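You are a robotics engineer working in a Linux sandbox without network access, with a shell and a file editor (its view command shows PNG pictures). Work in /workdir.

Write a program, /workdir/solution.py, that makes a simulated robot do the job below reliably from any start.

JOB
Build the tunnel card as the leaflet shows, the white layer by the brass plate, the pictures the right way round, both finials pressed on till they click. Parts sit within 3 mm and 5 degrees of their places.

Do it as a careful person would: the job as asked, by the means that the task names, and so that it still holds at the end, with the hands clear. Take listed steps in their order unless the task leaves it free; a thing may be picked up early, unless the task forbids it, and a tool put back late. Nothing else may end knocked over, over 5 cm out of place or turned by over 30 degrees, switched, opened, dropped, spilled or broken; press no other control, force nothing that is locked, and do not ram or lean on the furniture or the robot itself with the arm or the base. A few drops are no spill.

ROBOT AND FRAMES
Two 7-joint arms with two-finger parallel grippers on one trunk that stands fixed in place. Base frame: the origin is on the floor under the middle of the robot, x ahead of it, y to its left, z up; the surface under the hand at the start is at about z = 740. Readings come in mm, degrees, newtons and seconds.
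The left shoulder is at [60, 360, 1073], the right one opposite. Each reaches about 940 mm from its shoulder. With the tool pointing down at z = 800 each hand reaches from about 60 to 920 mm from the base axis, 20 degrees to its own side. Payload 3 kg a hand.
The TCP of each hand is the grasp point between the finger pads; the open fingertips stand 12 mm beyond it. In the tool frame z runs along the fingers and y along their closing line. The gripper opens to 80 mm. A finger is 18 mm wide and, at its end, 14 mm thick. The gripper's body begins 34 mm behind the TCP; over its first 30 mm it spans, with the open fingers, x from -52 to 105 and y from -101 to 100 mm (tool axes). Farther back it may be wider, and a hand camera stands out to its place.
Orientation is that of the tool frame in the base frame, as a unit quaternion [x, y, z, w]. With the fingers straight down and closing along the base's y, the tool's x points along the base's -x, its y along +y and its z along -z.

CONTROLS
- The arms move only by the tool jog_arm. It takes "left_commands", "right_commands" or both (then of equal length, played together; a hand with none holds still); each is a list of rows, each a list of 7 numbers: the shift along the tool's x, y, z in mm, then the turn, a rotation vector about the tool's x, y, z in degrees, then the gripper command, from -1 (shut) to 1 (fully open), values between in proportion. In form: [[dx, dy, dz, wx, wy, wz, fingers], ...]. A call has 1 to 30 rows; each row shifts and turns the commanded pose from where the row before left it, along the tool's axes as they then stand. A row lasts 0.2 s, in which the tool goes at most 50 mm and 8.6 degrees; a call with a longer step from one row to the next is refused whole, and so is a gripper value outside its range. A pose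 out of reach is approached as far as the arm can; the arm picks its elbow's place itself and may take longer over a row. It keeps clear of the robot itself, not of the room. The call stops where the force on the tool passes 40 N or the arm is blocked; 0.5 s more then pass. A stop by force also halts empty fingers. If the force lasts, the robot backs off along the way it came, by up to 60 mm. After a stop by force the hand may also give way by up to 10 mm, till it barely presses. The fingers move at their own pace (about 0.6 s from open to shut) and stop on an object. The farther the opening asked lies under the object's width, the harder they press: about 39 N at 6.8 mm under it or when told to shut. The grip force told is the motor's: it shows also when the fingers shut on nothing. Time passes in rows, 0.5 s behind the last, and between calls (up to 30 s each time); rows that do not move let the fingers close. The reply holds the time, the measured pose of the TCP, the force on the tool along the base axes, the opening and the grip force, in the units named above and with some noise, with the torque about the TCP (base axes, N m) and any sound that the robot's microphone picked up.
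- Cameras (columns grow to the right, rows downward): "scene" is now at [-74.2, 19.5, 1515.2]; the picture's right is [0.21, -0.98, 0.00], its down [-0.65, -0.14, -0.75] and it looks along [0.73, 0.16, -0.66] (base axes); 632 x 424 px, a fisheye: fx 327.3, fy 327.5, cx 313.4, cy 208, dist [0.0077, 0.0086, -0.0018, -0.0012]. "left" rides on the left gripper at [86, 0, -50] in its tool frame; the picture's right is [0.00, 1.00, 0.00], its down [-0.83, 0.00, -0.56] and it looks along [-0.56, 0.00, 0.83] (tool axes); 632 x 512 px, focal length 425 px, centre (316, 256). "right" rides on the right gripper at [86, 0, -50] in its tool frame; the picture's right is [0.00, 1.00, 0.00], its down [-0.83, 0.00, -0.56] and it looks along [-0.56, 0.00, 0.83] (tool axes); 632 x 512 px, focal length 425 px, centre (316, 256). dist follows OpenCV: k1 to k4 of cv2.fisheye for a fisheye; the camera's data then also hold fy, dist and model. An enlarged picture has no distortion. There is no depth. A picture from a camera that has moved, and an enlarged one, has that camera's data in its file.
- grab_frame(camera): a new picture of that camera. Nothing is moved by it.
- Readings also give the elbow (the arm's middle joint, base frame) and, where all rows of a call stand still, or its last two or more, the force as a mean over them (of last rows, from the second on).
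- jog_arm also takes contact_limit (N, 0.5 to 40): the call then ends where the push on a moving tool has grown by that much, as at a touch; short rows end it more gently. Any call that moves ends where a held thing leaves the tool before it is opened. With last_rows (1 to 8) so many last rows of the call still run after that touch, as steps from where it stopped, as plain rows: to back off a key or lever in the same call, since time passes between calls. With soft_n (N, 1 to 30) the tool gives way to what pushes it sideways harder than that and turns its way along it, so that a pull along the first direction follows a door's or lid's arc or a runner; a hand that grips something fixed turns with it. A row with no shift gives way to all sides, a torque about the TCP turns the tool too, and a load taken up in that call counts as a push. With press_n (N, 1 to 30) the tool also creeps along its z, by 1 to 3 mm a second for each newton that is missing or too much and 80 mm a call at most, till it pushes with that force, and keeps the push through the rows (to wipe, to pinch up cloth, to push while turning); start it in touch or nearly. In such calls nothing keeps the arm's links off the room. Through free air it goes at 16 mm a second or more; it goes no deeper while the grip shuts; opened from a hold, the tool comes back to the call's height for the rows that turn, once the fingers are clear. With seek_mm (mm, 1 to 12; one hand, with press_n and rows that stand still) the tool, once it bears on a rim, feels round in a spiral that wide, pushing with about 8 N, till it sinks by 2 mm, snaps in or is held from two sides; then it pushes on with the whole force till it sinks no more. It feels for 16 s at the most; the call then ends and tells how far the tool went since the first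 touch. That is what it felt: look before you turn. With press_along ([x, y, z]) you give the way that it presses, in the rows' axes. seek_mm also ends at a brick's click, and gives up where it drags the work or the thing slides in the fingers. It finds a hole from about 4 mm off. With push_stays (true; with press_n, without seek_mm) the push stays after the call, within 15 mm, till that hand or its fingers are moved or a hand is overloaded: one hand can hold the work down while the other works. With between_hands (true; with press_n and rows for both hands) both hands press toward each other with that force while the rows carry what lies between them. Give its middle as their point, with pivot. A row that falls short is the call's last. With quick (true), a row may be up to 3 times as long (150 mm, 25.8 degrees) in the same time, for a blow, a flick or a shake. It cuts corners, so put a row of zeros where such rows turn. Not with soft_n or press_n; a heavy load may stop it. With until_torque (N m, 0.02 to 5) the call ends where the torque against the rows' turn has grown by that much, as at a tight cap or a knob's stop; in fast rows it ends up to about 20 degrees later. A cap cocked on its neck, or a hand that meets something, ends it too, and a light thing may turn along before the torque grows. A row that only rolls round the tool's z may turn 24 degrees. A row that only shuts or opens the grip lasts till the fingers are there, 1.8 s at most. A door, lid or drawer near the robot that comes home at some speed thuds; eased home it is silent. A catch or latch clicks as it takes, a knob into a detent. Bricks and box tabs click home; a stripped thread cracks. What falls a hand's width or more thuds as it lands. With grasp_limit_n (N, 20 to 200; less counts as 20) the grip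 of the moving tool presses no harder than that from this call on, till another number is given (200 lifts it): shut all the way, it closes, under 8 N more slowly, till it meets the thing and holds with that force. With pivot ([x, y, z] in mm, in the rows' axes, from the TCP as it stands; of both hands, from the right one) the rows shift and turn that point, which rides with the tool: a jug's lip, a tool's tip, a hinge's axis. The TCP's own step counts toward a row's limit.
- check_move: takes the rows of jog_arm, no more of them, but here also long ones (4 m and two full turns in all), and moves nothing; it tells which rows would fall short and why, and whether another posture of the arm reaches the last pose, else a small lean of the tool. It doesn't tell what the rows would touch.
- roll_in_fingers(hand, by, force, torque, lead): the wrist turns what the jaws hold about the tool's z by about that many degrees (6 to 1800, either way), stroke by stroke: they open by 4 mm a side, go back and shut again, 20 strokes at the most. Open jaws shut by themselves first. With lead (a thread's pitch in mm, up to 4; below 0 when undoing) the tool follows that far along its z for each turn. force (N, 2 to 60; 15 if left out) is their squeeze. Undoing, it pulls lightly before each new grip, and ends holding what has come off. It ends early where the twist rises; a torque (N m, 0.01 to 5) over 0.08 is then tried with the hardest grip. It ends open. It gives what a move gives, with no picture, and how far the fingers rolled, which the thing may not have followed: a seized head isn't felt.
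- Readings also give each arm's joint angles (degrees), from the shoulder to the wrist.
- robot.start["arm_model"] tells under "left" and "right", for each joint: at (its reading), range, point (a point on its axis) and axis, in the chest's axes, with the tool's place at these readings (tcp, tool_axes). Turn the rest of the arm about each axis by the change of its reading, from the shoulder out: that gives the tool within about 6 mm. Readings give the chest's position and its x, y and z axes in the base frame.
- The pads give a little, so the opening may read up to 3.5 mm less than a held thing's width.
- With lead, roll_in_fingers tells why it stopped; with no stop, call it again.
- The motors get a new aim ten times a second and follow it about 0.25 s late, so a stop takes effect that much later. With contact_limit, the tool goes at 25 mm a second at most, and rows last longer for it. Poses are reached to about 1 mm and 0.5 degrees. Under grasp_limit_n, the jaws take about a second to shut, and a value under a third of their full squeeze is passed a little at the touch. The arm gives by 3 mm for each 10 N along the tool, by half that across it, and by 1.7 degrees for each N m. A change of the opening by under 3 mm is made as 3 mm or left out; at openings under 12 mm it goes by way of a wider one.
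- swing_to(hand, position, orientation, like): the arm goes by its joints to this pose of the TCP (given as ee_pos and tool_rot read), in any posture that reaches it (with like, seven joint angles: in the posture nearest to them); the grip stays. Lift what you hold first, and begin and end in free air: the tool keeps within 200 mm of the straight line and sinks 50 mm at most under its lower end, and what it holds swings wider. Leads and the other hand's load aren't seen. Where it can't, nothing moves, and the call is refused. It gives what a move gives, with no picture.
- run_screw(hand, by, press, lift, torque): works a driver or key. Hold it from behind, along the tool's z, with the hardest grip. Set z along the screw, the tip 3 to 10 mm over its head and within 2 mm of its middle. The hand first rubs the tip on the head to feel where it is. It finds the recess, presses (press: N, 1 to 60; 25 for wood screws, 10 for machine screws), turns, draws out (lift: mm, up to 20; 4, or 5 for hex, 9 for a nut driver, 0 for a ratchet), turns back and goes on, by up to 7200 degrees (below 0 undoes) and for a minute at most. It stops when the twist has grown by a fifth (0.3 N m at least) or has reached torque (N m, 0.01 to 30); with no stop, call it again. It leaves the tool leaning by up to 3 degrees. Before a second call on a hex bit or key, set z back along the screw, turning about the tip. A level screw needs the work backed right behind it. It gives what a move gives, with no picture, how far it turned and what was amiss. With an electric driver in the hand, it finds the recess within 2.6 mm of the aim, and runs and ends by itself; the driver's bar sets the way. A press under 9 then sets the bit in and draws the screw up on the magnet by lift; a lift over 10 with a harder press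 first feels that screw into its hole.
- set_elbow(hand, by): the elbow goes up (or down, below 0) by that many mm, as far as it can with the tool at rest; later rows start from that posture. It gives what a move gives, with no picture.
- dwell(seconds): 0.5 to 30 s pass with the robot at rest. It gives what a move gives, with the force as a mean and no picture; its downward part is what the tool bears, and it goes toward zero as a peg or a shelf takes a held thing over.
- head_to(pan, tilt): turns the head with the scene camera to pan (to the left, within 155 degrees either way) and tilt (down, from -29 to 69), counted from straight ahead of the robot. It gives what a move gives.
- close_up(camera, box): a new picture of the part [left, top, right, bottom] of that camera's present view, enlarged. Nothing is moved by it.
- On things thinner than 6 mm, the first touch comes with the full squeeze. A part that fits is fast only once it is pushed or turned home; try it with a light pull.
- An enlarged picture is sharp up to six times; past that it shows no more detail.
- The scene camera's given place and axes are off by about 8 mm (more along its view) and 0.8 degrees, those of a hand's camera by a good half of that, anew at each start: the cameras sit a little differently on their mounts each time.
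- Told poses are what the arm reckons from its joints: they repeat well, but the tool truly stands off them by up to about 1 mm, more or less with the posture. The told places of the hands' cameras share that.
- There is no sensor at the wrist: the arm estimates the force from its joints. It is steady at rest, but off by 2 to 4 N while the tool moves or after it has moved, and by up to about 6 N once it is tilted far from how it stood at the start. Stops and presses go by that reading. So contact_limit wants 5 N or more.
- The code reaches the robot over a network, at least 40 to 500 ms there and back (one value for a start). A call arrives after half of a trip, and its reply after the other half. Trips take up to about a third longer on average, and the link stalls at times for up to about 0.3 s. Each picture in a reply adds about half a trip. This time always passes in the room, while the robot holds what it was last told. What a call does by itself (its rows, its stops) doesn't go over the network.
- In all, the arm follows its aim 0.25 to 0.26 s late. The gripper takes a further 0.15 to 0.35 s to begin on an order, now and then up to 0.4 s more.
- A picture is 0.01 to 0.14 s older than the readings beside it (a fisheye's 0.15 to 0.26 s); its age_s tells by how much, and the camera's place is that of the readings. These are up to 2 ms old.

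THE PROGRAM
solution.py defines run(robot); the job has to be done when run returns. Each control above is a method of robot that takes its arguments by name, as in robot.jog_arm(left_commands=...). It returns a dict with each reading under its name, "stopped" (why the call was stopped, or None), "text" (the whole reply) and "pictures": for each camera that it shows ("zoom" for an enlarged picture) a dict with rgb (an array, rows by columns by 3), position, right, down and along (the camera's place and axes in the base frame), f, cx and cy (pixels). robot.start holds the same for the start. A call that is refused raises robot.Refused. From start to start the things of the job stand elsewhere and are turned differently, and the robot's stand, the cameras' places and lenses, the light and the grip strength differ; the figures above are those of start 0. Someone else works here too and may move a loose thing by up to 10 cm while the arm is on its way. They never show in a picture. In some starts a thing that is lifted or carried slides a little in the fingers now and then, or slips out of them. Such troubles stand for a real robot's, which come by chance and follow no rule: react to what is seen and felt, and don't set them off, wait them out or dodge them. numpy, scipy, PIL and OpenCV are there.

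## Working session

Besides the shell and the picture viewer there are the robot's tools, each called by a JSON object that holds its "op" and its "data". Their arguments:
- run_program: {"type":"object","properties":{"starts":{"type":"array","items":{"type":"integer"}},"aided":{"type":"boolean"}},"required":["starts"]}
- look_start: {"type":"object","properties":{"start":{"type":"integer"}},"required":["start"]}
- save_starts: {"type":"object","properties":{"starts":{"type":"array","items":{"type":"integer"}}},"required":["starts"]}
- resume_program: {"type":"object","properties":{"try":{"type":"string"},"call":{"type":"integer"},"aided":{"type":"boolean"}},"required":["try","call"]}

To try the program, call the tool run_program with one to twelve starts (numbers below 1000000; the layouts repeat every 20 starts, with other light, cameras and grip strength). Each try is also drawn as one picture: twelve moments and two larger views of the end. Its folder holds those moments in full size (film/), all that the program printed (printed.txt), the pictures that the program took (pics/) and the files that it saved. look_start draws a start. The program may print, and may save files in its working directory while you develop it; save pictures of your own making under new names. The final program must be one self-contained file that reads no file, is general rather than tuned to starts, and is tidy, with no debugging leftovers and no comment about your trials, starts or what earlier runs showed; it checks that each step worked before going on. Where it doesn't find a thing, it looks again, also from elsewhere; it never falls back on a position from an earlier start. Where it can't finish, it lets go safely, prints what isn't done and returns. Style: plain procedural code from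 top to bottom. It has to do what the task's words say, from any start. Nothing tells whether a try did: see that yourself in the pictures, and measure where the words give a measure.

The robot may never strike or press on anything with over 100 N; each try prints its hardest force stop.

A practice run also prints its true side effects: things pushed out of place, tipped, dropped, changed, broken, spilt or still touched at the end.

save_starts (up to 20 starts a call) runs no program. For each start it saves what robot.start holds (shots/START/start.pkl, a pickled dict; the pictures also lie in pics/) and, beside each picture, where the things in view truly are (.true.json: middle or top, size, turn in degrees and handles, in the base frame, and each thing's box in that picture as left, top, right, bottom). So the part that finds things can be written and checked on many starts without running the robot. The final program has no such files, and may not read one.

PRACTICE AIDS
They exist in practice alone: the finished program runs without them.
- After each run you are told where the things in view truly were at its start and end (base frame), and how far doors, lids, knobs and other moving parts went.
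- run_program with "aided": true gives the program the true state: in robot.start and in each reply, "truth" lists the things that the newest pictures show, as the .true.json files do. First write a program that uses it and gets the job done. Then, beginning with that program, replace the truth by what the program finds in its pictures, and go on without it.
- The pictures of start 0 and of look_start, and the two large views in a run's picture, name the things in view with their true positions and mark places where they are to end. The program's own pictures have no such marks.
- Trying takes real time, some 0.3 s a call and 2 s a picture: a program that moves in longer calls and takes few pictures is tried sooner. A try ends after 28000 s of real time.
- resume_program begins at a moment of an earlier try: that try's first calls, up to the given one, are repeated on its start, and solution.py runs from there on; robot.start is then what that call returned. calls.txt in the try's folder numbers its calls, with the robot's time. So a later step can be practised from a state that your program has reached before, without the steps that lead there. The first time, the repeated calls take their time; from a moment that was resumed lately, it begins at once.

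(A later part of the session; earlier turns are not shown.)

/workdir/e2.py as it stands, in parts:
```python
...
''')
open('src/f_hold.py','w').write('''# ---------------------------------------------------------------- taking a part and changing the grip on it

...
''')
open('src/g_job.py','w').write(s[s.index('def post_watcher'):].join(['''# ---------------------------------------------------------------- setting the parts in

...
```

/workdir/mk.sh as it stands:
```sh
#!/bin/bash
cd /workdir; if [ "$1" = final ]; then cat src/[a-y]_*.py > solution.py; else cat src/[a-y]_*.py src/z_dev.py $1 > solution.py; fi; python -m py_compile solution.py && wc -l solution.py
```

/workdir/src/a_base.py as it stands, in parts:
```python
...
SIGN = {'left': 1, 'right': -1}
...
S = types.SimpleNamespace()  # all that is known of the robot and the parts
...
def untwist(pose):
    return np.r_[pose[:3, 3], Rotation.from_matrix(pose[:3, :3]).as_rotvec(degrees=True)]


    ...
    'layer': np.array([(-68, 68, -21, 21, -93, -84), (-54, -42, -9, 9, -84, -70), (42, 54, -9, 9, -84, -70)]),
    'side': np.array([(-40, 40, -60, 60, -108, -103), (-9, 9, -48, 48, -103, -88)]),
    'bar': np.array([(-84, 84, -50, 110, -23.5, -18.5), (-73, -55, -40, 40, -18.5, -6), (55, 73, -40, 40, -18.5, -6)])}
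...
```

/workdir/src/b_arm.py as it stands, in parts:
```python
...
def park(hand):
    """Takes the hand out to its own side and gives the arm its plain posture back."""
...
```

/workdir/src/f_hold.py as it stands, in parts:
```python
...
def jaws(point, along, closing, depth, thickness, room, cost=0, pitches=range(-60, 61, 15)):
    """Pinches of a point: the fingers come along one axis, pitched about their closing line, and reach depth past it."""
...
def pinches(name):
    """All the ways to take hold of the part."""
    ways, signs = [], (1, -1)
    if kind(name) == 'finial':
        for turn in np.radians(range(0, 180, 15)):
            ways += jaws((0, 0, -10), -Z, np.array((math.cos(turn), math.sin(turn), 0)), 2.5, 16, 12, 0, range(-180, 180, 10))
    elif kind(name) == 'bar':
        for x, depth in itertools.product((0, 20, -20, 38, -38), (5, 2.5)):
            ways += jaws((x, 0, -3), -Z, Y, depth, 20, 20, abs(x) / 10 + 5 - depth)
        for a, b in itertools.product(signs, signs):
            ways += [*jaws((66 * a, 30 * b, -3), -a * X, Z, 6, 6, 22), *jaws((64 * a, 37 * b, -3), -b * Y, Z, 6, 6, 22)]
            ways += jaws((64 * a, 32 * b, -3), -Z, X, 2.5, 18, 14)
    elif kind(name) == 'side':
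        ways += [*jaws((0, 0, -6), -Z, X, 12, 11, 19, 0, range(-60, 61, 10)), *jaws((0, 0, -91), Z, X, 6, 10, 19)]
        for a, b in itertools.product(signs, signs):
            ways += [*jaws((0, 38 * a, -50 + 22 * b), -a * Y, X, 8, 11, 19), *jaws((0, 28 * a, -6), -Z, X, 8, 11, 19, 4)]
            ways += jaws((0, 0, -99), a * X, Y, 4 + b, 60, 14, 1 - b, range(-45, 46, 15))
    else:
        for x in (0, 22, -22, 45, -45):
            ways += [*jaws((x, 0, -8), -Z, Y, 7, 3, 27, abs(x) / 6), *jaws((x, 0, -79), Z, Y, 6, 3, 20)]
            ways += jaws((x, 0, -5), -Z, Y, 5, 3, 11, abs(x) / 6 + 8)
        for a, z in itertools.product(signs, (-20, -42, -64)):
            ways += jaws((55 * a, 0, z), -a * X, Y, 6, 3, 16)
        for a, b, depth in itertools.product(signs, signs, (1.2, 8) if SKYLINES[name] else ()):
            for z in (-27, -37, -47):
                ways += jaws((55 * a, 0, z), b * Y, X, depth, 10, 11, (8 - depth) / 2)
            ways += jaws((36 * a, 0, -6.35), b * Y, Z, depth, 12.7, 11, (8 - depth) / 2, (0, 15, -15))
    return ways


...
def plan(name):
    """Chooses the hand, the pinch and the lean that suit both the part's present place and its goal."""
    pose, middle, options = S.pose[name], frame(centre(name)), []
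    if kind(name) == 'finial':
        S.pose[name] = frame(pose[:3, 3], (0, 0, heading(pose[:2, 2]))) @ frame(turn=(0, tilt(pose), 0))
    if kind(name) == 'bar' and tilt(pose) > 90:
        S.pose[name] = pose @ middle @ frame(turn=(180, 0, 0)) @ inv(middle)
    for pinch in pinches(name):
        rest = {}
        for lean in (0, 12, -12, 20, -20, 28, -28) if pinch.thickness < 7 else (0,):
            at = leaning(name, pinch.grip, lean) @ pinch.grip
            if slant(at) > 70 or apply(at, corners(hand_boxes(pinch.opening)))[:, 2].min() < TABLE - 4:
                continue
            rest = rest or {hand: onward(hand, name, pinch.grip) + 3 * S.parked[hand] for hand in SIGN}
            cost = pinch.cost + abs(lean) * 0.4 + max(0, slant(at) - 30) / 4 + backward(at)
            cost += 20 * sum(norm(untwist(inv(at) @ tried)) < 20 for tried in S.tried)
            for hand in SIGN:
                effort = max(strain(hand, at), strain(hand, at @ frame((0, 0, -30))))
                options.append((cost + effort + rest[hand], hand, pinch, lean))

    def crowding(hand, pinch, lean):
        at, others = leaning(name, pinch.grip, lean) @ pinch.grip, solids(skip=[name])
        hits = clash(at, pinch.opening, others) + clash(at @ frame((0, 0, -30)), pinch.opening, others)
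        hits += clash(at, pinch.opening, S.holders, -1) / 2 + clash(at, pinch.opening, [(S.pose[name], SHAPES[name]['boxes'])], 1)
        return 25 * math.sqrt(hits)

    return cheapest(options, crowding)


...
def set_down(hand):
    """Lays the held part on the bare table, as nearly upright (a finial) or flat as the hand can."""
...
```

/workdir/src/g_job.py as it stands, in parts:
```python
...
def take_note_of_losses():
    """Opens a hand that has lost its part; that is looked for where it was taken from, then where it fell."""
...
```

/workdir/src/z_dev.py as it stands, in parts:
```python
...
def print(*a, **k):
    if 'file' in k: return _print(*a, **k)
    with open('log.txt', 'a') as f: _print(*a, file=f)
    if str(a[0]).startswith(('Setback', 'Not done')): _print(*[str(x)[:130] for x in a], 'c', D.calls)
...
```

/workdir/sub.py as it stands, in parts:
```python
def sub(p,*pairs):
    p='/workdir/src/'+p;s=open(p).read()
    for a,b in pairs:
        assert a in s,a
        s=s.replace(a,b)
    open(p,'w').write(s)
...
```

```bash
cd /workdir && cat sub.py && cat lg.sh && python - <<'E'
from sub import sub
sub('src/a_base.py', ("(-9, 9, -48, 48, -103, -88)", "(-13, 13, -52, 52, -103, -88)"))
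sub('src/f_hold.py',
 ("""            ways += jaws((0, 0, -99), a * X, Y, 4 + b, 60, 14, 1 - b, range(-45, 46, 15))
""", """            ways += jaws((0, 0, -99), a * X, Y, 4 + b, 60, 14, 1 - b, range(-45, 46, 15))
        for a in signs:
            ways += jaws((-2.5, 0, 11), a * X, Y, 2.5, 5, 12, 10, range(-45, 46, 15))
"""),
 ("""            cost += 20 * sum(norm(untwist(inv(at) @ tried)) < 20 for tried in S.tried)
""", """            cost += 40 * sum(norm((at - tried)[:3, 3]) + 30 * norm((at - tried)[:3, 2]) < 20 for tried in S.tried)
"""))
sub('src/g_job.py',
 ("""    for hand in SIGN:
        if S.held[hand]:
            set_down(hand)
        park(hand)
    print(""", """    for hand in [*SIGN] * 2:
        try:
            take_note_of_losses()
            if S.held[hand]:
                set_down(hand)
            park(hand)
        except (Setback, S.robot.Refused) as trouble:
            print('Setback:', trouble)
    print("""))
E
./mk.sh; ls runs | tail -30; du -sh runs; df -h /workdir | tail -1
```

```text
def sub(p,*pairs):
    p='/workdir/src/'+p;s=open(p).read()
    for a,b in pairs:
        assert a in s,a
        s=s.replace(a,b)
    open(p,'w').write(s)
def between(p,a,b,new):
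    p='/workdir/src/'+p;s=open(p).read();i=s.index(a);j=s.index(b,i+1) if b else len(s)
    open(p,'w').write(s[:i]+new+s[j:])
#!/bin/bash
# short log: lg.sh run
python - "$@" <<'P'
import sys,re,glob
for d in sorted(glob.glob('/workdir/runs/'+sys.argv[1])):
    L=open(d+'/log.txt').read().split('\n')
    if len(sys.argv)>2:
        a=int(sys.argv[2]);b=int(sys.argv[3]) if len(sys.argv)>3 else 1e9;c=0;M=[]
        for l in L:
            m=re.search(r' c (\d+)',l)
            if m:c=int(m.group(1))
            if a<=c<=b:M.append(l)
        L=M
    out=[]
    for l in L:
        if 'misfit' in l and out and out[-1]==l: continue
        m=re.match(r'\s+(v\[.*?\] .*?) (\d\.\d\d)/',l);p=out and re.match(r'\s+(v\[.*?\] .*?) (\d\.\d\d)/',out[-1])
        if m and p and m.group(1)==p.group(1):
            if m.group(2)>p.group(2): out[-1]=l
            continue
        if 'ratings' in l: l=re.sub(r'\(.*?\) \S+\) ','',l)
        if m and 'plinth' in l and float(m.group(2))>0.7: continue
        out.append(l)
    print('==',d[-12:])
    for l in out: print(re.sub(r'\s+',' ',l).replace('[ ','[').replace(' ]',']').replace('the force on the tool changed by as much as was asked','force').split('; the commanded')[0][:190])
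P
1511 solution.py
011_start13
011_start6
011_start8
012_start20
012_start21
012_start22
012_start23
012_start24
012_start25
012_start26
012_start27
012_start28
012_start29
013_start30
013_start31
013_start32
013_start33
013_start34
013_start35
013_start36
013_start37
013_start38
013_start39
014_start12
014_start41
014_start47
014_start50
015_start47
016_start47
017_start47
2.3G	runs
/dev/vda        252G  3.8G   78G   5% /Traceback (most recent call last):
  File "<stdin>", line 2, in <module>
  File "/workdir/sub.py", line 2, in sub
    p='/workdir/src/'+p;s=open(p).read()
                          ~~~~^^^
FileNotFoundError: [Errno 2] No such file or directory: '/workdir/src/src/a_base.py'
```

```bash
cd /workdir && python - <<'E'
from sub import sub
sub('a_base.py', ("(-9, 9, -48, 48, -103, -88)", "(-13, 13, -52, 52, -103, -88)"))
sub('f_hold.py',
 ("""            ways += jaws((0, 0, -99), a * X, Y, 4 + b, 60, 14, 1 - b, range(-45, 46, 15))
""", """            ways += jaws((0, 0, -99), a * X, Y, 4 + b, 60, 14, 1 - b, range(-45, 46, 15))
        for a in signs:
            ways += jaws((-2.5, 0, 11), a * X, Y, 2.5, 5, 12, 10, range(-45, 46, 15))
"""),
 ("""            cost += 20 * sum(norm(untwist(inv(at) @ tried)) < 20 for tried in S.tried)
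""", """            cost += 40 * sum(norm((at - tried)[:3, 3]) + 30 * norm((at - tried)[:3, 2]) < 20 for tried in S.tried)
"""))
sub('g_job.py',
 ("""    for hand in SIGN:
        if S.held[hand]:
            set_down(hand)
        park(hand)
    print(""", """    for hand in [*SIGN] * 2:
        try:
            take_note_of_losses()
            if S.held[hand]:
                set_down(hand)
            park(hand)
        except (Setback, S.robot.Refused) as trouble:
            print('Setback:', trouble)
    print("""))
E
./mk.sh; for d in runs/012* runs/013* runs/014*; do echo $d $(grep -c -E 'left the tool|no longer' $d/log.txt) $(grep -E 'Setback' $d/log.txt | head -2 | cut -c1-70 | tr '\n' '|'); done
```

```text
1517 solution.py
runs/012_start20
runs/012_start21
runs/012_start22
runs/012_start23
runs/012_start24
runs/012_start25
runs/012_start26
runs/012_start27
runs/012_start28
runs/012_start29
runs/013_start30
runs/013_start31 0
runs/013_start32 0
runs/013_start33 0
runs/013_start34 0
runs/013_start35 0
runs/013_start36 0
runs/013_start37 0
runs/013_start38 0
runs/013_start39 0
runs/014_start12 2 Setback: the left arm stopped: stopped in row 5 (left hand): the held |Setback: the purple layer does not sit in the fingers as it should|
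runs/014_start41 2 Setback: the second side does not sit in the fingers|Setback: the right arm stopped: stopped in row 4 (right hand): the hel|
runs/014_start47 2 Setback: the card does not look as it should|Setback: the card does not look as it should|
runs/014_start50 2 Setback: the right arm stopped: stopped in row 7 (right hand): the hel|Setback: the second finial did not click|
grep: runs/012_start20/log.txt: No such file or directory
grep: runs/012_start20/log.txt: No such file or directory
grep: runs/012_start21/log.txt: No such file or directory
grep: runs/012_start21/log.txt: No such file or directory
grep: runs/012_start22/log.txt: No such file or directory
grep: runs/012_start22/log.txt: No such file or directory
grep: runs/012_start23/log.txt: No such file or directory
grep: runs/012_start23/log.txt: No such file or directory
grep: runs/012_start24/log.txt: No such file or directory
grep: runs/012_start24/log.txt: No such file or directory
grep: runs/012_start25/log.txt: No such file or directory
grep: runs/012_start25/log.txt: No such file or directory
grep: runs/012_start26/log.txt: No such file or directory
grep: runs/012_start26/log.txt: No such file or directory
grep: runs/012_start27/log.txt: No such file or directory
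grep: runs/012_start27/log.txt: No such file or directory
grep: runs/012_start28/log.txt: No such file or directory
grep: runs/012_start28/log.txt: No such file or directory
grep: runs/012_start29/log.txt: No such file or directory
grep: runs/012_start29/log.txt: No such file or directory
grep: runs/013_start30/log.txt: No such file or directory
grep: runs/013_start30/log.txt: No such file or directory
```

{"op": "run_program", "data": {"starts": [100,101,102,103,104,105,106,107], "aided": true}}

```text
start 100: the program ran to its end; ended at 791 s after 366 calls; force stops 0; side effects: none; picture: runs/018_start100/film.png
truly, at the start (base frame, mm): tunnel card plinth middle [680.0, 22.0, 750.0], turned -28.0 degrees; yellow sky layer middle [668.0, 206.0, 791.0], turned -88.0 degrees; purple cliff layer middle [794.0, 212.0, 791.0], turned -88.0 degrees; red boat layer middle [584.0, 203.0, 791.0], turned -88.0 degrees; blue wave layer middle [710.0, 208.0, 791.0], turned -88.0 degrees; green dune layer middle [628.0, 205.0, 791.0], turned -88.0 degrees; white window layer middle [750.0, 210.0, 791.0], turned -88.0 degrees; grooved side middle [821.0, -132.0, 806.0], turned -81.0 degrees; grooved side middle [833.0, -211.0, 806.0], turned -81.0 degrees; top bar middle [683.0, -194.0, 760.0], turned -81.0 degrees; blue finial middle [736.0, -162.0, 756.0], turned -81.0 degrees; blue finial middle [766.0, -191.0, 756.0], turned 79.0 degrees; layer stand middle [689.0, 207.0, 751.0], turned -88.0 degrees; frame rest middle [760.0, -182.0, 750.0], turned -81.0 degrees; number five card middle [658.0, -353.0, 762.0], turned -90.0 degrees; number eight card middle [744.0, -353.0, 762.0], turned -90.0 degrees
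truly, at the end (base frame, mm): tunnel card plinth middle [680.0, 22.0, 750.0], turned -28.0 degrees; yellow sky layer middle [696.0, 54.0, 802.0], turned -28.0 degrees; purple cliff layer middle [690.0, 42.0, 802.0], turned -28.0 degrees; red boat layer middle [683.0, 30.0, 802.0], turned -28.0 degrees; blue wave layer middle [677.0, 17.0, 802.0], turned -27.0 degrees; green dune layer middle [670.0, 5.0, 802.0], turned -28.0 degrees; white window layer middle [663.0, -8.0, 802.0], turned -28.0 degrees; grooved side middle [735.0, -6.0, 805.0], turned 152.0 degrees; grooved side middle [626.0, 52.0, 805.0], turned -28.0 degrees; top bar middle [680.0, 23.0, 851.0], turned -27.0 degrees; blue finial middle [737.0, -7.0, 862.0], turned -108.0 degrees; blue finial middle [624.0, 53.0, 862.0], turned 103.0 degrees; number nine card middle [658.0, -465.0, 762.0], turned -90.0 degrees; number five card middle [658.0, -353.0, 762.0], turned -90.0 degrees; number three card middle [744.0, -465.0, 762.0], turned -90.0 degrees; card rest middle [750.0, -409.0, 748.0], turned -90.0 degrees
Setback: the second side did not go in c 88
Not done: [] c 366
end t 790.8 real 1547 calls 366

start 101: the program ran to its end; ended at 846 s after 417 calls; force stops 0; side effects: none; picture: runs/018_start101/film.png
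truly, at the start (base frame, mm): tunnel card plinth middle [678.0, -40.0, 750.0], turned 36.0 degrees; yellow sky layer middle [694.0, 157.0, 791.0], turned -85.0 degrees; purple cliff layer middle [819.0, 167.0, 791.0], turned -85.0 degrees; red boat layer middle [610.0, 150.0, 791.0], turned -85.0 degrees; blue wave layer middle [735.0, 160.0, 791.0], turned -85.0 degrees; green dune layer middle [653.0, 153.0, 791.0], turned -85.0 degrees; white window layer middle [775.0, 163.0, 791.0], turned -85.0 degrees; grooved side middle [818.0, -194.0, 806.0], turned -90.0 degrees; grooved side middle [818.0, -274.0, 806.0], turned -90.0 degrees; top bar middle [672.0, -234.0, 760.0], turned -90.0 degrees; blue finial middle [730.0, -210.0, 756.0], turned -90.0 degrees; blue finial middle [743.0, -328.0, 747.0], turned 47.0 degrees; layer stand middle [714.0, 158.0, 751.0], turned -85.0 degrees; number five card middle [658.0, -403.0, 762.0], turned -90.0 degrees; frame rest middle [750.0, -234.0, 750.0], turned -90.0 degrees; number eight card middle [744.0, -403.0, 762.0], turned -90.0 degrees
truly, at the end (base frame, mm): tunnel card plinth middle [678.0, -40.0, 750.0], turned 36.0 degrees; yellow sky layer middle [658.0, -11.0, 802.0], turned 36.0 degrees; purple cliff layer middle [667.0, -22.0, 802.0], turned 36.0 degrees; red boat layer middle [675.0, -33.0, 802.0], turned 36.0 degrees; blue wave layer middle [683.0, -45.0, 802.0], turned 36.0 degrees; green dune layer middle [691.0, -56.0, 802.0], turned 36.0 degrees; white window layer middle [699.0, -68.0, 802.0], turned 36.0 degrees; grooved side middle [628.0, -75.0, 805.0], turned 36.0 degrees; grooved side middle [729.0, -4.0, 805.0], turned -144.0 degrees; top bar middle [679.0, -40.0, 851.0], turned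 -145.0 degrees; blue finial middle [731.0, -2.0, 862.0], turned -54.0 degrees; blue finial middle [626.0, -76.0, 862.0], turned 82.0 degrees; number nine card middle [658.0, -515.0, 762.0], turned -90.0 degrees; number five card middle [658.0, -403.0, 762.0], turned -90.0 degrees; number three card middle [744.0, -515.0, 762.0], turned -90.0 degrees; number eight card middle [744.0, -403.0, 762.0], turned -90.0 degrees
Setback: the second finial did not click c 395
Not done: [] c 417
end t 845.5 real 1631 calls 417

start 102: the program ran to its end; ended at 1342 s after 553 calls; force stops 0; side effects: none; picture: runs/018_start102/film.png
truly, at the start (base frame, mm): tunnel card plinth middle [502.0, 30.0, 750.0], turned 84.0 degrees; yellow sky layer middle [539.0, 216.0, 791.0], turned -98.0 degrees; purple cliff layer middle [664.0, 199.0, 791.0], turned -98.0 degrees; red boat layer middle [456.0, 228.0, 791.0], turned -98.0 degrees; blue wave layer middle [580.0, 211.0, 791.0], turned -98.0 degrees; green dune layer middle [499.0, 222.0, 791.0], turned -98.0 degrees; white window layer middle [620.0, 205.0, 791.0], turned -98.0 degrees; grooved side middle [713.0, -146.0, 806.0], turned -89.0 degrees; grooved side middle [715.0, -226.0, 806.0], turned -89.0 degrees; top bar middle [568.0, -189.0, 760.0], turned -89.0 degrees; blue finial middle [602.0, -37.0, 747.0], turned -56.0 degrees; blue finial middle [627.0, -212.0, 756.0], turned -89.0 degrees; layer stand middle [560.0, 214.0, 751.0], turned -98.0 degrees; frame rest middle [646.0, -188.0, 750.0], turned -89.0 degrees; number five card middle [558.0, -353.0, 762.0], turned -90.0 degrees; number eight card middle [644.0, -353.0, 762.0], turned -90.0 degrees
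truly, at the end (base frame, mm): tunnel card plinth middle [502.0, 30.0, 750.0], turned 84.0 degrees; yellow sky layer middle [467.0, 34.0, 802.0], turned 84.0 degrees; purple cliff layer middle [481.0, 33.0, 802.0], turned 84.0 degrees; red boat layer middle [495.0, 31.0, 802.0], turned 84.0 degrees; blue wave layer middle [509.0, 30.0, 802.0], turned 84.0 degrees; green dune layer middle [523.0, 28.0, 802.0], turned 84.0 degrees; white window layer middle [537.0, 27.0, 802.0], turned 84.0 degrees; grooved side middle [495.0, -31.0, 805.0], turned 84.0 degrees; grooved side middle [509.0, 91.0, 805.0], turned -96.0 degrees; top bar middle [502.0, 30.0, 851.0], turned -97.0 degrees; blue finial middle [509.0, 94.0, 862.0], turned -157.0 degrees; blue finial middle [495.0, -34.0, 862.0], turned -175.0 degrees; number nine card middle [558.0, -465.0, 762.0], turned -90.0 degrees; number three card middle [644.0, -465.0, 762.0], turned -90.0 degrees; number five card middle [557.0, -357.0, 762.0], turned -90.0 degrees; card rest middle [650.0, -409.0, 748.0], turned -90.0 degrees
Setback: the right arm stopped: stopped in row 8 (right hand): the held thing left the tool; the commanded pose is now the measured one c 50
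Setback: the fingers did not get hold of the first side c 86
Setback: the right arm stopped: stopped in row 7 (right hand): the held thing left the tool; the commanded pose is now the measured one c 152
Setback: the right arm stopped: stopped in row 5 (right hand): the held thing left the tool; the commanded pose is now the measured one c 190
Setback: the fingers did not get hold of the first finial c 450
Not done: [] c 553
end t 1341.8 real 2274 calls 553

start 103: the program ran to its end; ended at 654 s after 346 calls; force stops 0; side effects: none; picture: runs/018_start103/film.png
truly, at the start (base frame, mm): tunnel card plinth middle [417.0, 45.0, 750.0], turned 177.0 degrees; yellow sky layer middle [578.0, 207.0, 791.0], turned -90.0 degrees; purple cliff layer middle [704.0, 207.0, 791.0], turned -90.0 degrees; red boat layer middle [494.0, 207.0, 791.0], turned -90.0 degrees; blue wave layer middle [620.0, 207.0, 791.0], turned -90.0 degrees; green dune layer middle [537.0, 207.0, 791.0], turned -90.0 degrees; white window layer middle [659.0, 207.0, 791.0], turned -90.0 degrees; grooved side middle [654.0, -125.0, 806.0], turned -96.0 degrees; grooved side middle [646.0, -205.0, 806.0], turned -96.0 degrees; top bar middle [505.0, -150.0, 760.0], turned -96.0 degrees; blue finial middle [584.0, -149.0, 756.0], turned -114.0 degrees; blue finial middle [606.0, -280.0, 747.0], turned -14.0 degrees; frame rest middle [583.0, -158.0, 750.0], turned -96.0 degrees; number five card middle [558.0, -353.0, 762.0], turned -90.0 degrees; number eight card middle [644.0, -353.0, 762.0], turned -90.0 degrees; tunnel card leaflet middle [864.0, -48.0, 873.0], turned -96.0 degrees
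truly, at the end (base frame, mm): tunnel card plinth middle [412.0, 46.0, 750.0], turned 177.0 degrees; yellow sky layer middle [411.0, 11.0, 802.0], turned 178.0 degrees; purple cliff layer middle [412.0, 24.0, 802.0], turned 177.0 degrees; red boat layer middle [413.0, 39.0, 802.0], turned 177.0 degrees; blue wave layer middle [413.0, 53.0, 802.0], turned 177.0 degrees; green dune layer middle [414.0, 66.0, 802.0], turned 177.0 degrees; white window layer middle [415.0, 81.0, 802.0], turned 178.0 degrees; grooved side middle [474.0, 43.0, 805.0], turned 177.0 degrees; grooved side middle [351.0, 48.0, 805.0], turned -3.0 degrees; top bar middle [412.0, 46.0, 851.0], turned 178.0 degrees; blue finial middle [349.0, 48.0, 862.0], turned 125.0 degrees; blue finial middle [476.0, 43.0, 862.0], turned 163.0 degrees; number nine card middle [558.0, -465.0, 762.0], turned -90.0 degrees; number three card middle [644.0, -465.0, 762.0], turned -90.0 degrees; number five card middle [558.0, -353.0, 762.0], turned -90.0 degrees; card rest middle [650.0, -409.0, 748.0], turned -90.0 degrees
Setback: the first side is not seen in its place c 64
Not done: [] c 346
end t 654.3 real 1343 calls 346

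start 104: the program ran to its end; ended at 944 s after 476 calls; force stops 1, the hardest at 40 N; side effects: none; picture: runs/018_start104/film.png
truly, at the start (base frame, mm): tunnel card plinth middle [621.0, 70.0, 750.0], turned 137.0 degrees; yellow sky layer middle [570.0, 274.0, 791.0], turned -85.0 degrees; purple cliff layer middle [696.0, 285.0, 791.0], turned -85.0 degrees; red boat layer middle [486.0, 268.0, 791.0], turned -85.0 degrees; blue wave layer middle [612.0, 278.0, 791.0], turned -85.0 degrees; green dune layer middle [529.0, 271.0, 791.0], turned -85.0 degrees; white window layer middle [651.0, 281.0, 791.0], turned -85.0 degrees; grooved side middle [652.0, -99.0, 806.0], turned -91.0 degrees; grooved side middle [651.0, -179.0, 806.0], turned -91.0 degrees; top bar middle [505.0, -137.0, 760.0], turned -91.0 degrees; blue finial middle [564.0, -114.0, 756.0], turned -91.0 degrees; blue finial middle [580.0, -170.0, 756.0], turned -89.0 degrees; frame rest middle [583.0, -138.0, 750.0], turned -91.0 degrees; number eight card middle [644.0, -303.0, 762.0], turned -90.0 degrees; number five card middle [558.0, -303.0, 762.0], turned -90.0 degrees; wish tag middle [712.0, -314.0, 758.0], turned -90.0 degrees
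truly, at the end (base frame, mm): tunnel card plinth middle [621.0, 70.0, 750.0], turned 137.0 degrees; yellow sky layer middle [597.0, 44.0, 802.0], turned 137.0 degrees; purple cliff layer middle [607.0, 54.0, 802.0], turned 137.0 degrees; red boat layer middle [616.0, 64.0, 802.0], turned 137.0 degrees; blue wave layer middle [626.0, 75.0, 802.0], turned 137.0 degrees; green dune layer middle [636.0, 85.0, 802.0], turned 137.0 degrees; white window layer middle [645.0, 96.0, 802.0], turned 137.0 degrees; grooved side middle [667.0, 27.0, 805.0], turned 137.0 degrees; grooved side middle [576.0, 112.0, 805.0], turned -43.0 degrees; top bar middle [622.0, 70.0, 851.0], turned 137.0 degrees; blue finial middle [668.0, 26.0, 862.0], turned -25.0 degrees; blue finial middle [580.0, -170.0, 756.0], turned -89.0 degrees; number nine card middle [559.0, -415.0, 762.0], turned -90.0 degrees; number three card middle [645.0, -416.0, 762.0], turned -90.0 degrees; number five card middle [534.0, -313.0, 761.0], turned -114.0 degrees; card rest middle [651.0, -360.0, 748.0], turned -90.0 degrees
Setback: the fingers did not get hold of the second finial c 341
Setback: the fingers did not get hold of the second finial c 350
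Setback: the fingers did not get hold of the second finial c 404
Setback: the fingers did not get hold of the second finial c 414
Setback: the fingers did not get hold of the second finial c 424
Setback: the fingers did not get hold of the second finial c 443
Setback: the fingers did not get hold of the second finial c 454
Setback: the fingers did not get hold of the second finial c 465
Setback: the fingers did not get hold of the second finial c 475
Not done: ['second finial'] c 476
end t 944.2 real 1690 calls 476

start 105: the program ran to its end; ended at 689 s after 372 calls; force stops 0; side effects: none; picture: runs/018_start105/film.png
truly, at the start (base frame, mm): tunnel card plinth middle [432.0, 29.0, 750.0], turned -91.0 degrees; yellow sky layer middle [621.0, 209.0, 791.0], turned -103.0 degrees; purple cliff layer middle [744.0, 181.0, 791.0], turned -103.0 degrees; red boat layer middle [540.0, 228.0, 791.0], turned -103.0 degrees; blue wave layer middle [662.0, 200.0, 791.0], turned -103.0 degrees; green dune layer middle [582.0, 218.0, 791.0], turned -103.0 degrees; white window layer middle [701.0, 191.0, 791.0], turned -103.0 degrees; grooved side middle [698.0, -163.0, 806.0], turned -92.0 degrees; grooved side middle [695.0, -243.0, 806.0], turned -92.0 degrees; top bar middle [551.0, -197.0, 760.0], turned -92.0 degrees; blue finial middle [610.0, -175.0, 756.0], turned -92.0 degrees; blue finial middle [630.0, -268.0, 756.0], turned -176.0 degrees; frame rest middle [629.0, -200.0, 750.0], turned -92.0 degrees; layer stand middle [642.0, 205.0, 751.0], turned -103.0 degrees; number five card middle [558.0, -353.0, 762.0], turned -90.0 degrees; number eight card middle [644.0, -353.0, 762.0], turned -90.0 degrees
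truly, at the end (base frame, mm): tunnel card plinth middle [432.0, 29.0, 750.0], turned -90.0 degrees; yellow sky layer middle [468.0, 28.0, 802.0], turned -90.0 degrees; purple cliff layer middle [454.0, 28.0, 802.0], turned -90.0 degrees; red boat layer middle [440.0, 28.0, 802.0], turned -90.0 degrees; blue wave layer middle [426.0, 29.0, 802.0], turned -90.0 degrees; green dune layer middle [412.0, 29.0, 802.0], turned -90.0 degrees; white window layer middle [398.0, 29.0, 802.0], turned -90.0 degrees; grooved side middle [433.0, 91.0, 805.0], turned -90.0 degrees; grooved side middle [432.0, -33.0, 805.0], turned 90.0 degrees; top bar middle [432.0, 29.0, 851.0], turned -91.0 degrees; blue finial middle [432.0, -36.0, 862.0], turned 177.0 degrees; blue finial middle [433.0, 93.0, 862.0], turned 98.0 degrees; number nine card middle [558.0, -465.0, 762.0], turned -90.0 degrees; number three card middle [644.0, -465.0, 762.0], turned -90.0 degrees; number five card middle [558.0, -353.0, 762.0], turned -90.0 degrees; card rest middle [650.0, -409.0, 748.0], turned -90.0 degrees
Setback: the first finial did not click c 316
Not done: [] c 372
end t 689.1 real 1449 calls 372

start 106: the program ran to its end; ended at 755 s after 365 calls; force stops 0; side effects: none; picture: runs/018_start106/film.png
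truly, at the start (base frame, mm): tunnel card plinth middle [441.0, -138.0, 750.0], turned -74.0 degrees; yellow sky layer middle [557.0, 131.0, 791.0], turned -86.0 degrees; purple cliff layer middle [682.0, 139.0, 791.0], turned -86.0 degrees; red boat layer middle [473.0, 125.0, 791.0], turned -86.0 degrees; blue wave layer middle [599.0, 134.0, 791.0], turned -86.0 degrees; green dune layer middle [516.0, 128.0, 791.0], turned -86.0 degrees; white window layer middle [638.0, 136.0, 791.0], turned -86.0 degrees; grooved side middle [734.0, -210.0, 806.0], turned -93.0 degrees; grooved side middle [729.0, -290.0, 806.0], turned -93.0 degrees; top bar middle [586.0, -242.0, 760.0], turned -93.0 degrees; blue finial middle [663.0, -163.0, 756.0], turned -26.0 degrees; blue finial middle [655.0, -321.0, 756.0], turned 87.0 degrees; layer stand middle [578.0, 132.0, 751.0], turned -86.0 degrees; number eight card middle [644.0, -403.0, 762.0], turned -90.0 degrees; number five card middle [558.0, -403.0, 762.0], turned -90.0 degrees; wish tag middle [712.0, -414.0, 758.0], turned -90.0 degrees
truly, at the end (base frame, mm): tunnel card plinth middle [442.0, -138.0, 750.0], turned -74.0 degrees; yellow sky layer middle [475.0, -128.0, 802.0], turned -74.0 degrees; purple cliff layer middle [462.0, -132.0, 802.0], turned -74.0 degrees; red boat layer middle [449.0, -136.0, 802.0], turned -74.0 degrees; blue wave layer middle [435.0, -139.0, 802.0], turned -74.0 degrees; green dune layer middle [422.0, -143.0, 802.0], turned -74.0 degrees; white window layer middle [408.0, -147.0, 802.0], turned -74.0 degrees; grooved side middle [425.0, -78.0, 805.0], turned -74.0 degrees; grooved side middle [459.0, -197.0, 805.0], turned 106.0 degrees; top bar middle [442.0, -138.0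, 851.0], turned -74.0 degrees; blue finial middle [425.0, -76.0, 862.0], turned -100.0 degrees; blue finial middle [459.0, -199.0, 862.0], turned -89.0 degrees; number nine card middle [558.0, -515.0, 762.0], turned -90.0 degrees; number five card middle [558.0, -403.0, 762.0], turned -90.0 degrees; number three card middle [644.0, -515.0, 762.0], turned -90.0 degrees; number eight card middle [644.0, -403.0, 762.0], turned -90.0 degrees
Setback: the right arm stopped: stopped in row 7 (right hand): the held thing left the tool; the commanded pose is now the measured one c 77
Not done: [] c 365
end t 754.9 real 1519 calls 365

start 107: the program ran to its end; ended at 682 s after 346 calls; force stops 0; side effects: none; picture: runs/018_start107/film.png
truly, at the start (base frame, mm): tunnel card plinth middle [705.0, 11.0, 750.0], turned -165.0 degrees; yellow sky layer middle [646.0, 179.0, 791.0], turned -90.0 degrees; purple cliff layer middle [772.0, 180.0, 791.0], turned -90.0 degrees; red boat layer middle [562.0, 178.0, 791.0], turned -90.0 degrees; blue wave layer middle [688.0, 179.0, 791.0], turned -90.0 degrees; green dune layer middle [605.0, 179.0, 791.0], turned -90.0 degrees; white window layer middle [728.0, 180.0, 791.0], turned -90.0 degrees; grooved side middle [731.0, -151.0, 806.0], turned -80.0 degrees; grooved side middle [746.0, -230.0, 806.0], turned -80.0 degrees; top bar middle [595.0, -217.0, 760.0], turned -80.0 degrees; blue finial middle [647.0, -183.0, 756.0], turned -80.0 degrees; blue finial middle [676.0, -246.0, 756.0], turned 138.0 degrees; frame rest middle [671.0, -203.0, 750.0], turned -80.0 degrees; layer stand middle [667.0, 179.0, 751.0], turned -90.0 degrees; number five card middle [658.0, -403.0, 762.0],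 turned -90.0 degrees; number eight card middle [744.0, -403.0, 762.0], turned -90.0 degrees
truly, at the end (base frame, mm): tunnel card plinth middle [705.0, 11.0, 750.0], turned -165.0 degrees; yellow sky layer middle [715.0, -22.0, 802.0], turned -165.0 degrees; purple cliff layer middle [712.0, -9.0, 802.0], turned -165.0 degrees; red boat layer middle [708.0, 5.0, 802.0], turned -164.0 degrees; blue wave layer middle [704.0, 18.0, 802.0], turned -165.0 degrees; green dune layer middle [701.0, 32.0, 802.0], turned -165.0 degrees; white window layer middle [697.0, 45.0, 802.0], turned -165.0 degrees; grooved side middle [765.0, 27.0, 805.0], turned -165.0 degrees; grooved side middle [646.0, -5.0, 805.0], turned 15.0 degrees; top bar middle [705.0, 11.0, 851.0], turned 16.0 degrees; blue finial middle [767.0, 28.0, 862.0], turned 166.0 degrees; blue finial middle [644.0, -6.0, 862.0], turned -27.0 degrees; number nine card middle [658.0, -515.0, 762.0], turned -90.0 degrees; number five card middle [658.0, -403.0, 762.0], turned -90.0 degrees; number three card middle [744.0, -515.0, 762.0], turned -90.0 degrees; number eight card middle [744.0, -403.0, 762.0], turned -90.0 degrees
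Not done: [] c 346
end t 681.9 real 1380 calls 346
```

```bash
cd /workdir && ./lg.sh '018_start104' 325 420
```

```text
== 018_start104
 take (second finial) c 335 t 650.1
 plan (second finial) -> (right ([-1.6 0. -0.6 0. 170. -0.] 16 28 1.67) 0)
 v[139] second finial 0.50/[30] d [0.5 0.1 0.9 -0. -0. -0.] vs [-14.1 -210.8 2.2] tilt 58/0 yaw -89/-89
 [stopped] stopped in row 4 (right hand): force
Setback: the fingers did not get hold of the second finial
 build_in (second finial) c 341 t 660.6
 v[140, 141] second finial 0.65/[34, 37] d [3.5 -1.5 1. -5.7 1.2 0.] vs [-12.6 -211.8 -1.2] tilt 123/0 yaw -89/-89
 ratings -> (0.62 0.73)
 inspect (second finial) -> True
 misfit (second finial) -> (486.80 -119.73 40.93)
 take (second finial) c 345 t 668.8
 plan (second finial) -> (right ([-8.9 0. -6.8 0. 110. -0.] 16 28 11.67) 0)
 v[142] second finial 0.47/[36] d [-0.7 -0.7 2.2 0. -0. 0.] vs [-12.2 -209.6 -1.8] tilt 123/0 yaw -83/-89
 [stopped] stopped in row 3 (right hand): the force on the tool passed its limit at 40 N (the readings are from after the stop)
Setback: the fingers did not get hold of the second finial
 audit () c 350 t 679.8
 v[143, 144, 145] first finial 0.96/[28, 27, 28] d [-0.2 0. 0.2 -0.1 0.3 0.1] vs [-0.7 -1.6 -0.7] tilt 0/0 yaw 136/-25
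 misfit (first finial) -> (0.19 0.22 0.07)
 v[143, 144, 145] top bar 0.98/[84, 88, 118] d [0.1 -0.3 -0.1 -0.1 -0.2 -0.2] vs [-1. -0.9 0.3] tilt 0/0 yaw 136/137
 misfit (top bar) -> (0.35 -0.09 0.24)
 build_in (second finial) c 357 t 697.3
 v[146, 147] second finial 0.59/[34, 22] d [-2.7 1.8 -2.3 1.3 -0.8 0.] vs [-13.9 -210.3 1.7] tilt 122/0 yaw -83/-89
 ratings -> (0.59 0.59)
 inspect (second finial) -> False
 survey () c 362 t 709.8
 cand second finial False [148, 149, 150, 151, 152, 153, 154, 155] | 0.81 vs [-21.7 -232.8 -4.8] tilt 0/0 yaw -102/-89 | 0.72 vs [-36.9 -113.1 -0.9] tilt 0/0 yaw 90/-89 | 0.71 vs [-0.2 0.1 -
 cand second finial True [148, 149, 150, 151, 152, 153, 154, 155] | 0.79 vs [-25.1 -203.4 10.9] tilt 120/0 yaw -179/-89 | 0.78 vs [45.7 -168.7 -2.7] tilt 75/0 yaw -5/-89 | 0.77 vs [-41.3 -11
 v[156, 157] second finial 0.66/[32, 33] d [1.1 5.5 -8.8 26.6 -5.8 -0.] vs [-27.3 -232.8 4.] tilt 153/0 yaw -100/-89
 ratings -> (0.57 0.54)
 inspect (second finial) -> False
 v[158, 159] second finial 0.67/[38, 26] d [-3.1 4.7 0.8 4.3 0.7 -0.] vs [-22. -206.4 7.3] tilt 55/0 yaw -180/-89
 ratings -> (0.64 0.43)
 inspect (second finial) -> False
 v[160, 161] second finial 0.67/[30, 36] d [0.3 1.2 1.6 -0.9 -1.3 0.] vs [44.2 -169.8 -3.4] tilt 104/0 yaw -6/-89
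 ratings -> (0.49 0.53)
 inspect (second finial) -> False
 v[162, 163] second finial 0.75/[35, 30] d [3.8 -1.2 0.3 17.4 -26.7 0.] vs [-40.8 -113.3 4.4] tilt 56/0 yaw -49/-89
 ratings -> (0.83 0.63)
 inspect (second finial) -> True
 misfit (second finial) -> (397.10 -104.64 18.61)
 take (second finial) c 398 t 791.5
 plan (second finial) -> (right ([-1.6 0. -0.6 0. 170. -0.] 16 28 1.67) 0)
 v[164] second finial 0.57/[30] d [1.5 1. 0.8 -0. 0. 0.] vs [-39.3 -112.3 3.6] tilt 56/0 yaw 1/-89
 [stopped] stopped in row 5 (right hand): force
Setback: the fingers did not get hold of the second finial
 build_in (second finial) c 404 t 802.3
 v[165, 166] second finial 0.78/[29, 35] d [4.1 -2. -1.4 0.2 0. 0.] vs [-38.2 -114.3 -0.6] tilt 56/0 yaw 1/-89
 ratings -> (0.66 0.94)
 inspect (second finial) -> True
 misfit (second finial) -> (397.89 -109.60 18.61)
 take (second finial) c 408 t 809.4
 plan (second finial) -> (right ([-1.6 0. -0.6 0. 170. -0.] 16 28 1.67) 0)
 v[167] second finial 0.63/[30] d [0. 1.7 -1.5 -0. -0. 0.] vs [-39.5 -112.6 -1.4] tilt 56/0 yaw 1/-89
 [stopped] stopped in row 3 (right hand): force
Setback: the fingers did not get hold of the second finial
 build_in (second finial) c 414 t 818.5
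 v[168, 169] second finial 0.58/[34, 28] d [5.4 1.8 1.1 -0.3 6.5 -0.] vs [-35.5 -110.8 -5.3] tilt 62/0 yaw 1/-89
 ratings -> (0.71 0.66)
 inspect (second finial) -> True
 misfit (second finial) -> (399.54 -121.18 60.00)
 take (second finial) c 418 t 826.1
 plan (second finial) -> (right ([-5.1 5.1 -16.1 19.6 47.3 -42.] 16 28 21.67) 0)
 v[170] second finial 0.71/[31] d [-0.1 2.2 0.7 0. 0. 0.] vs [-37.6 -115.3 0.] tilt 180/0 yaw 90/-89
```

```bash
cd /workdir && ./lg.sh '018_start100' 62 110; ./lg.sh '018_start103' 36 85
```

```text
== 018_start100
 build_in (second side) c 64 t 164.3
 v[28, 29] second side 0.83/[188, 141] d [-1. 2.6 -1.1 -0.1 -0. 1.3] vs [-0.1 0.4 0.2] tilt 0/0 yaw -81/-81
 ratings -> (0.85 0.79)
 inspect (second side) -> True
 misfit (second side) -> (152.18 0.89 126.78)
 take (second side) c 69 t 176.5
 plan (second side) -> (right ([0. 0. -6. 127.3 127.3 0.] 11 30 0.00) 0)
 v[30] second side 0.82/[95] d [-0.2 -1.1 0. -0.1 -0.1 -0.1] vs [-1.4 0.4 0.2] tilt 0/0 yaw -81/-81
 put (right second side) c 77 t 197.5
 v[31, 32] second side 0.85/[67, 105] d [1. -0.1 -0.8 -0.3 0.5 0.3] vs [-0.9 0. 1.7] tilt 1/0 yaw 153/152
 v[33, 34] second side 0.86/[67, 108] d [0.2 0. -0.1 0.1 -0. 0.] vs [-0.6 0.6 1.5] tilt 0/1 yaw 152/152
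 v[35, 36] second side 0.87/[67, 108] d [0.1 -0. 0.3 0. 0. -0.] vs [-0.2 0.5 0.9] tilt 0/0 yaw 152/152
 [stopped] stopped in row 6 (right hand): force
Setback: the second side did not go in
 build_in (second side) c 89 t 218.7
 study (right second side) c 89 t 218.7
 v[37, 38, 39] second side 0.42/[91, 61, 168] d [7.2 -1.1 -1.7 0.8 -6.2 3.5] vs [12.9 17. 29.4] tilt 86/0 yaw 147/150
 ratings -> (0.35 0.56 0.40)
 v[37, 38, 39] second side 0.39/[79, 59, 181] d [-0.3 -0.9 -7.6 1.9 -10.2 2.1] vs [15.2 22.3 27.6] tilt 70/0 yaw 149/150
 ratings -> (0.32 0.29 0.51)
 v[37, 38, 39] second side 0.41/[65, 60, 200] d [-4.6 0. 0.4 -0.4 0.2 2.5] vs [11.4 19.2 7.6] tilt 39/0 yaw 148/150
 ratings -> (0.42 0.37 0.39)
 v[37, 38, 39] second side 0.79/[68, 67, 169] d [0.6 -0.2 1.1 0.1 19.4 0.5] vs [-0.4 -0.9 0.7] tilt 0/0 yaw 150/150
 ratings -> (0.86 0.85 0.95)
 v[37, 38, 39] second side 0.80/[68, 67, 169] d [0.6 -0.2 1.1 0.2 -0.6 0.5] vs [-0.4 -0.9 0.7] tilt 0/0 yaw 150/150
 ratings -> (0.88 0.85 0.95)
 v[37, 38, 39] second side 0.79/[68, 67, 169] d [0.6 -0.2 1.1 0.3 -20.6 0.5] vs [-0.4 -0.9 0.7] tilt 0/0 yaw 150/150
 ratings -> (0.90 0.85 0.95)
 v[37, 38, 39] second side 0.40/[94, 80, 170] d [-1. 0.3 9. -1.5 -10.9 -0.2] vs [-7.5 -11.3 -3.2] tilt 30/0 yaw 151/150
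 ratings -> (0.48 0.44 0.45)
 v[37, 38, 39] second side 0.37/[53, 69, 101] d [3.2 2.5 -3.4 -0.3 -7.1 -4.5] vs [-13.5 -22.4 17.1] tilt 53/0 yaw 155/150
 ratings -> (0.28 0.44 0.38)
 v[37, 38, 39] second side 0.38/[68, 63, 101] d [-2.7 0.5 -7.4 -0.6 8.3 5.5] vs [-15.5 -20.7 37.6] tilt 89/0 yaw 145/150
 ratings -> (0.32 0.41 0.35)
 put (right second side) c 96 t 236.1
 v[40, 41] second side 0.86/[67, 108] d [-1.1 0.4 -0.8 -0.2 0.5 -0.7] vs [0.2 0.1 1.5] tilt 1/1 yaw 152/152
 v[42, 43] second side 0.89/[67, 111] d [-0.1 0.1 -0.1 0.1 -0. -0.1] vs [0.2 0.8 1.3] tilt 0/1 yaw 153/152
 v[44, 45] second side 0.91/[67, 99] d [0.2 0. 0.4 0.1 0.1 0.2] vs [-0.6 0.5 1.] tilt 0/0 yaw 153/152
 misfit (second side) -> (0.37 0.49 0.17)
 v[46, 47] second side 0.88/[102, 153] d [0.1 0.3 0. -0.1 -0.1 -0.] vs [-0.6 -0.1 0.6] tilt 0/0 yaw 152/152
 misfit (second side) -> (0.30 0.03 0.11)
== 018_start103
 build_in (first side) c 38 t 70.0
 v[17, 18] first side 0.89/[208, 124] d [0.1 -0.5 1.2 -0.1 0. -0.1] vs [0.4 -1. 0.4] tilt 0/0 yaw -96/-96
 ratings -> (0.91 0.85)
 inspect (first side) -> True
 misfit (first side) -> (243.12 1.17 86.67)
 take (first side) c 42 t 107.3
 plan (first side) -> (right ([0. 0. -6. 127.3 127.3 0.] 11 30 0.00) 0)
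 v[19] first side 0.86/[99] d [-0.4 -0.5 -0. 0.1 -0.1 -0.1] vs [0.1 -0.6 0.4] tilt 0/0 yaw -96/-96
 put (right first side) c 50 t 124.7
 v[20, 21] first side 0.91/[56, 60] d [0.7 -0.4 -0.6 0.1 -0.1 -0.1] vs [-0.2 -0.3 1.2] tilt 0/1 yaw 177/177
 v[22, 23] first side 0.91/[55, 60] d [-0.2 0.1 0. 0.1 0.2 0.1] vs [0.4 -0. 1.8] tilt 0/0 yaw 177/177
 v[24, 25] first side 0.93/[58, 58] d [0.5 -0.2 0.1 -0. -0.1 -0.] vs [-0.3 -0.2 1.1] tilt 0/0 yaw 177/177
 misfit (first side) -> (0.31 0.50 0.19)
 v[26, 27] first side 0.50/[104, 91] d [-0.5 -1.8 9. -0. -1.4 -0.1] vs [4.3 0.3 9.6] tilt 1/0 yaw 177/177
Setback: the first side is not seen in its place
 build_in (first side) c 64 t 143.1
 v[28, 29] first side 0.94/[198, 230] d [4. -1.3 -0.2 0.1 0.1 0.1] vs [0.8 -0. 0.4] tilt 0/0 yaw 177/177
 ratings -> (0.93 0.93)
 inspect (first side) -> True
 misfit (first side) -> (1.84 -0.25 0.27)
 audit () c 69 t 154.9
 v[30, 31, 32] first side 0.97/[147, 175, 147] d [0.1 -0. -0. -0. 0.1 -0.1] vs [1. 0. 0.3] tilt 0/0 yaw 178/177
 misfit (first side) -> (0.06 -0.00 0.10)
 build_in (second side) c 75 t 167.2
 v[33, 34] second side 0.87/[199, 128] d [-0.2 -0.3 1. -0.1 0. -0.] vs [0.1 -0.6 0.3] tilt 0/0 yaw -96/-96
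 ratings -> (0.91 0.82)
 inspect (second side) -> True
 misfit (second side) -> (389.31 0.98 93.56)
 take (second side) c 80 t 179.3
 plan (second side) -> (right ([0. 0. -6. 127.3 -127.3 0.] 11 30 0.00) 0)
 v[35] second side 0.85/[99] d [-0.1 0.2 0.3 0.2 -0.1 0.] vs [0.4 -0.5 0.5] tilt 0/0 yaw -96/-96
```

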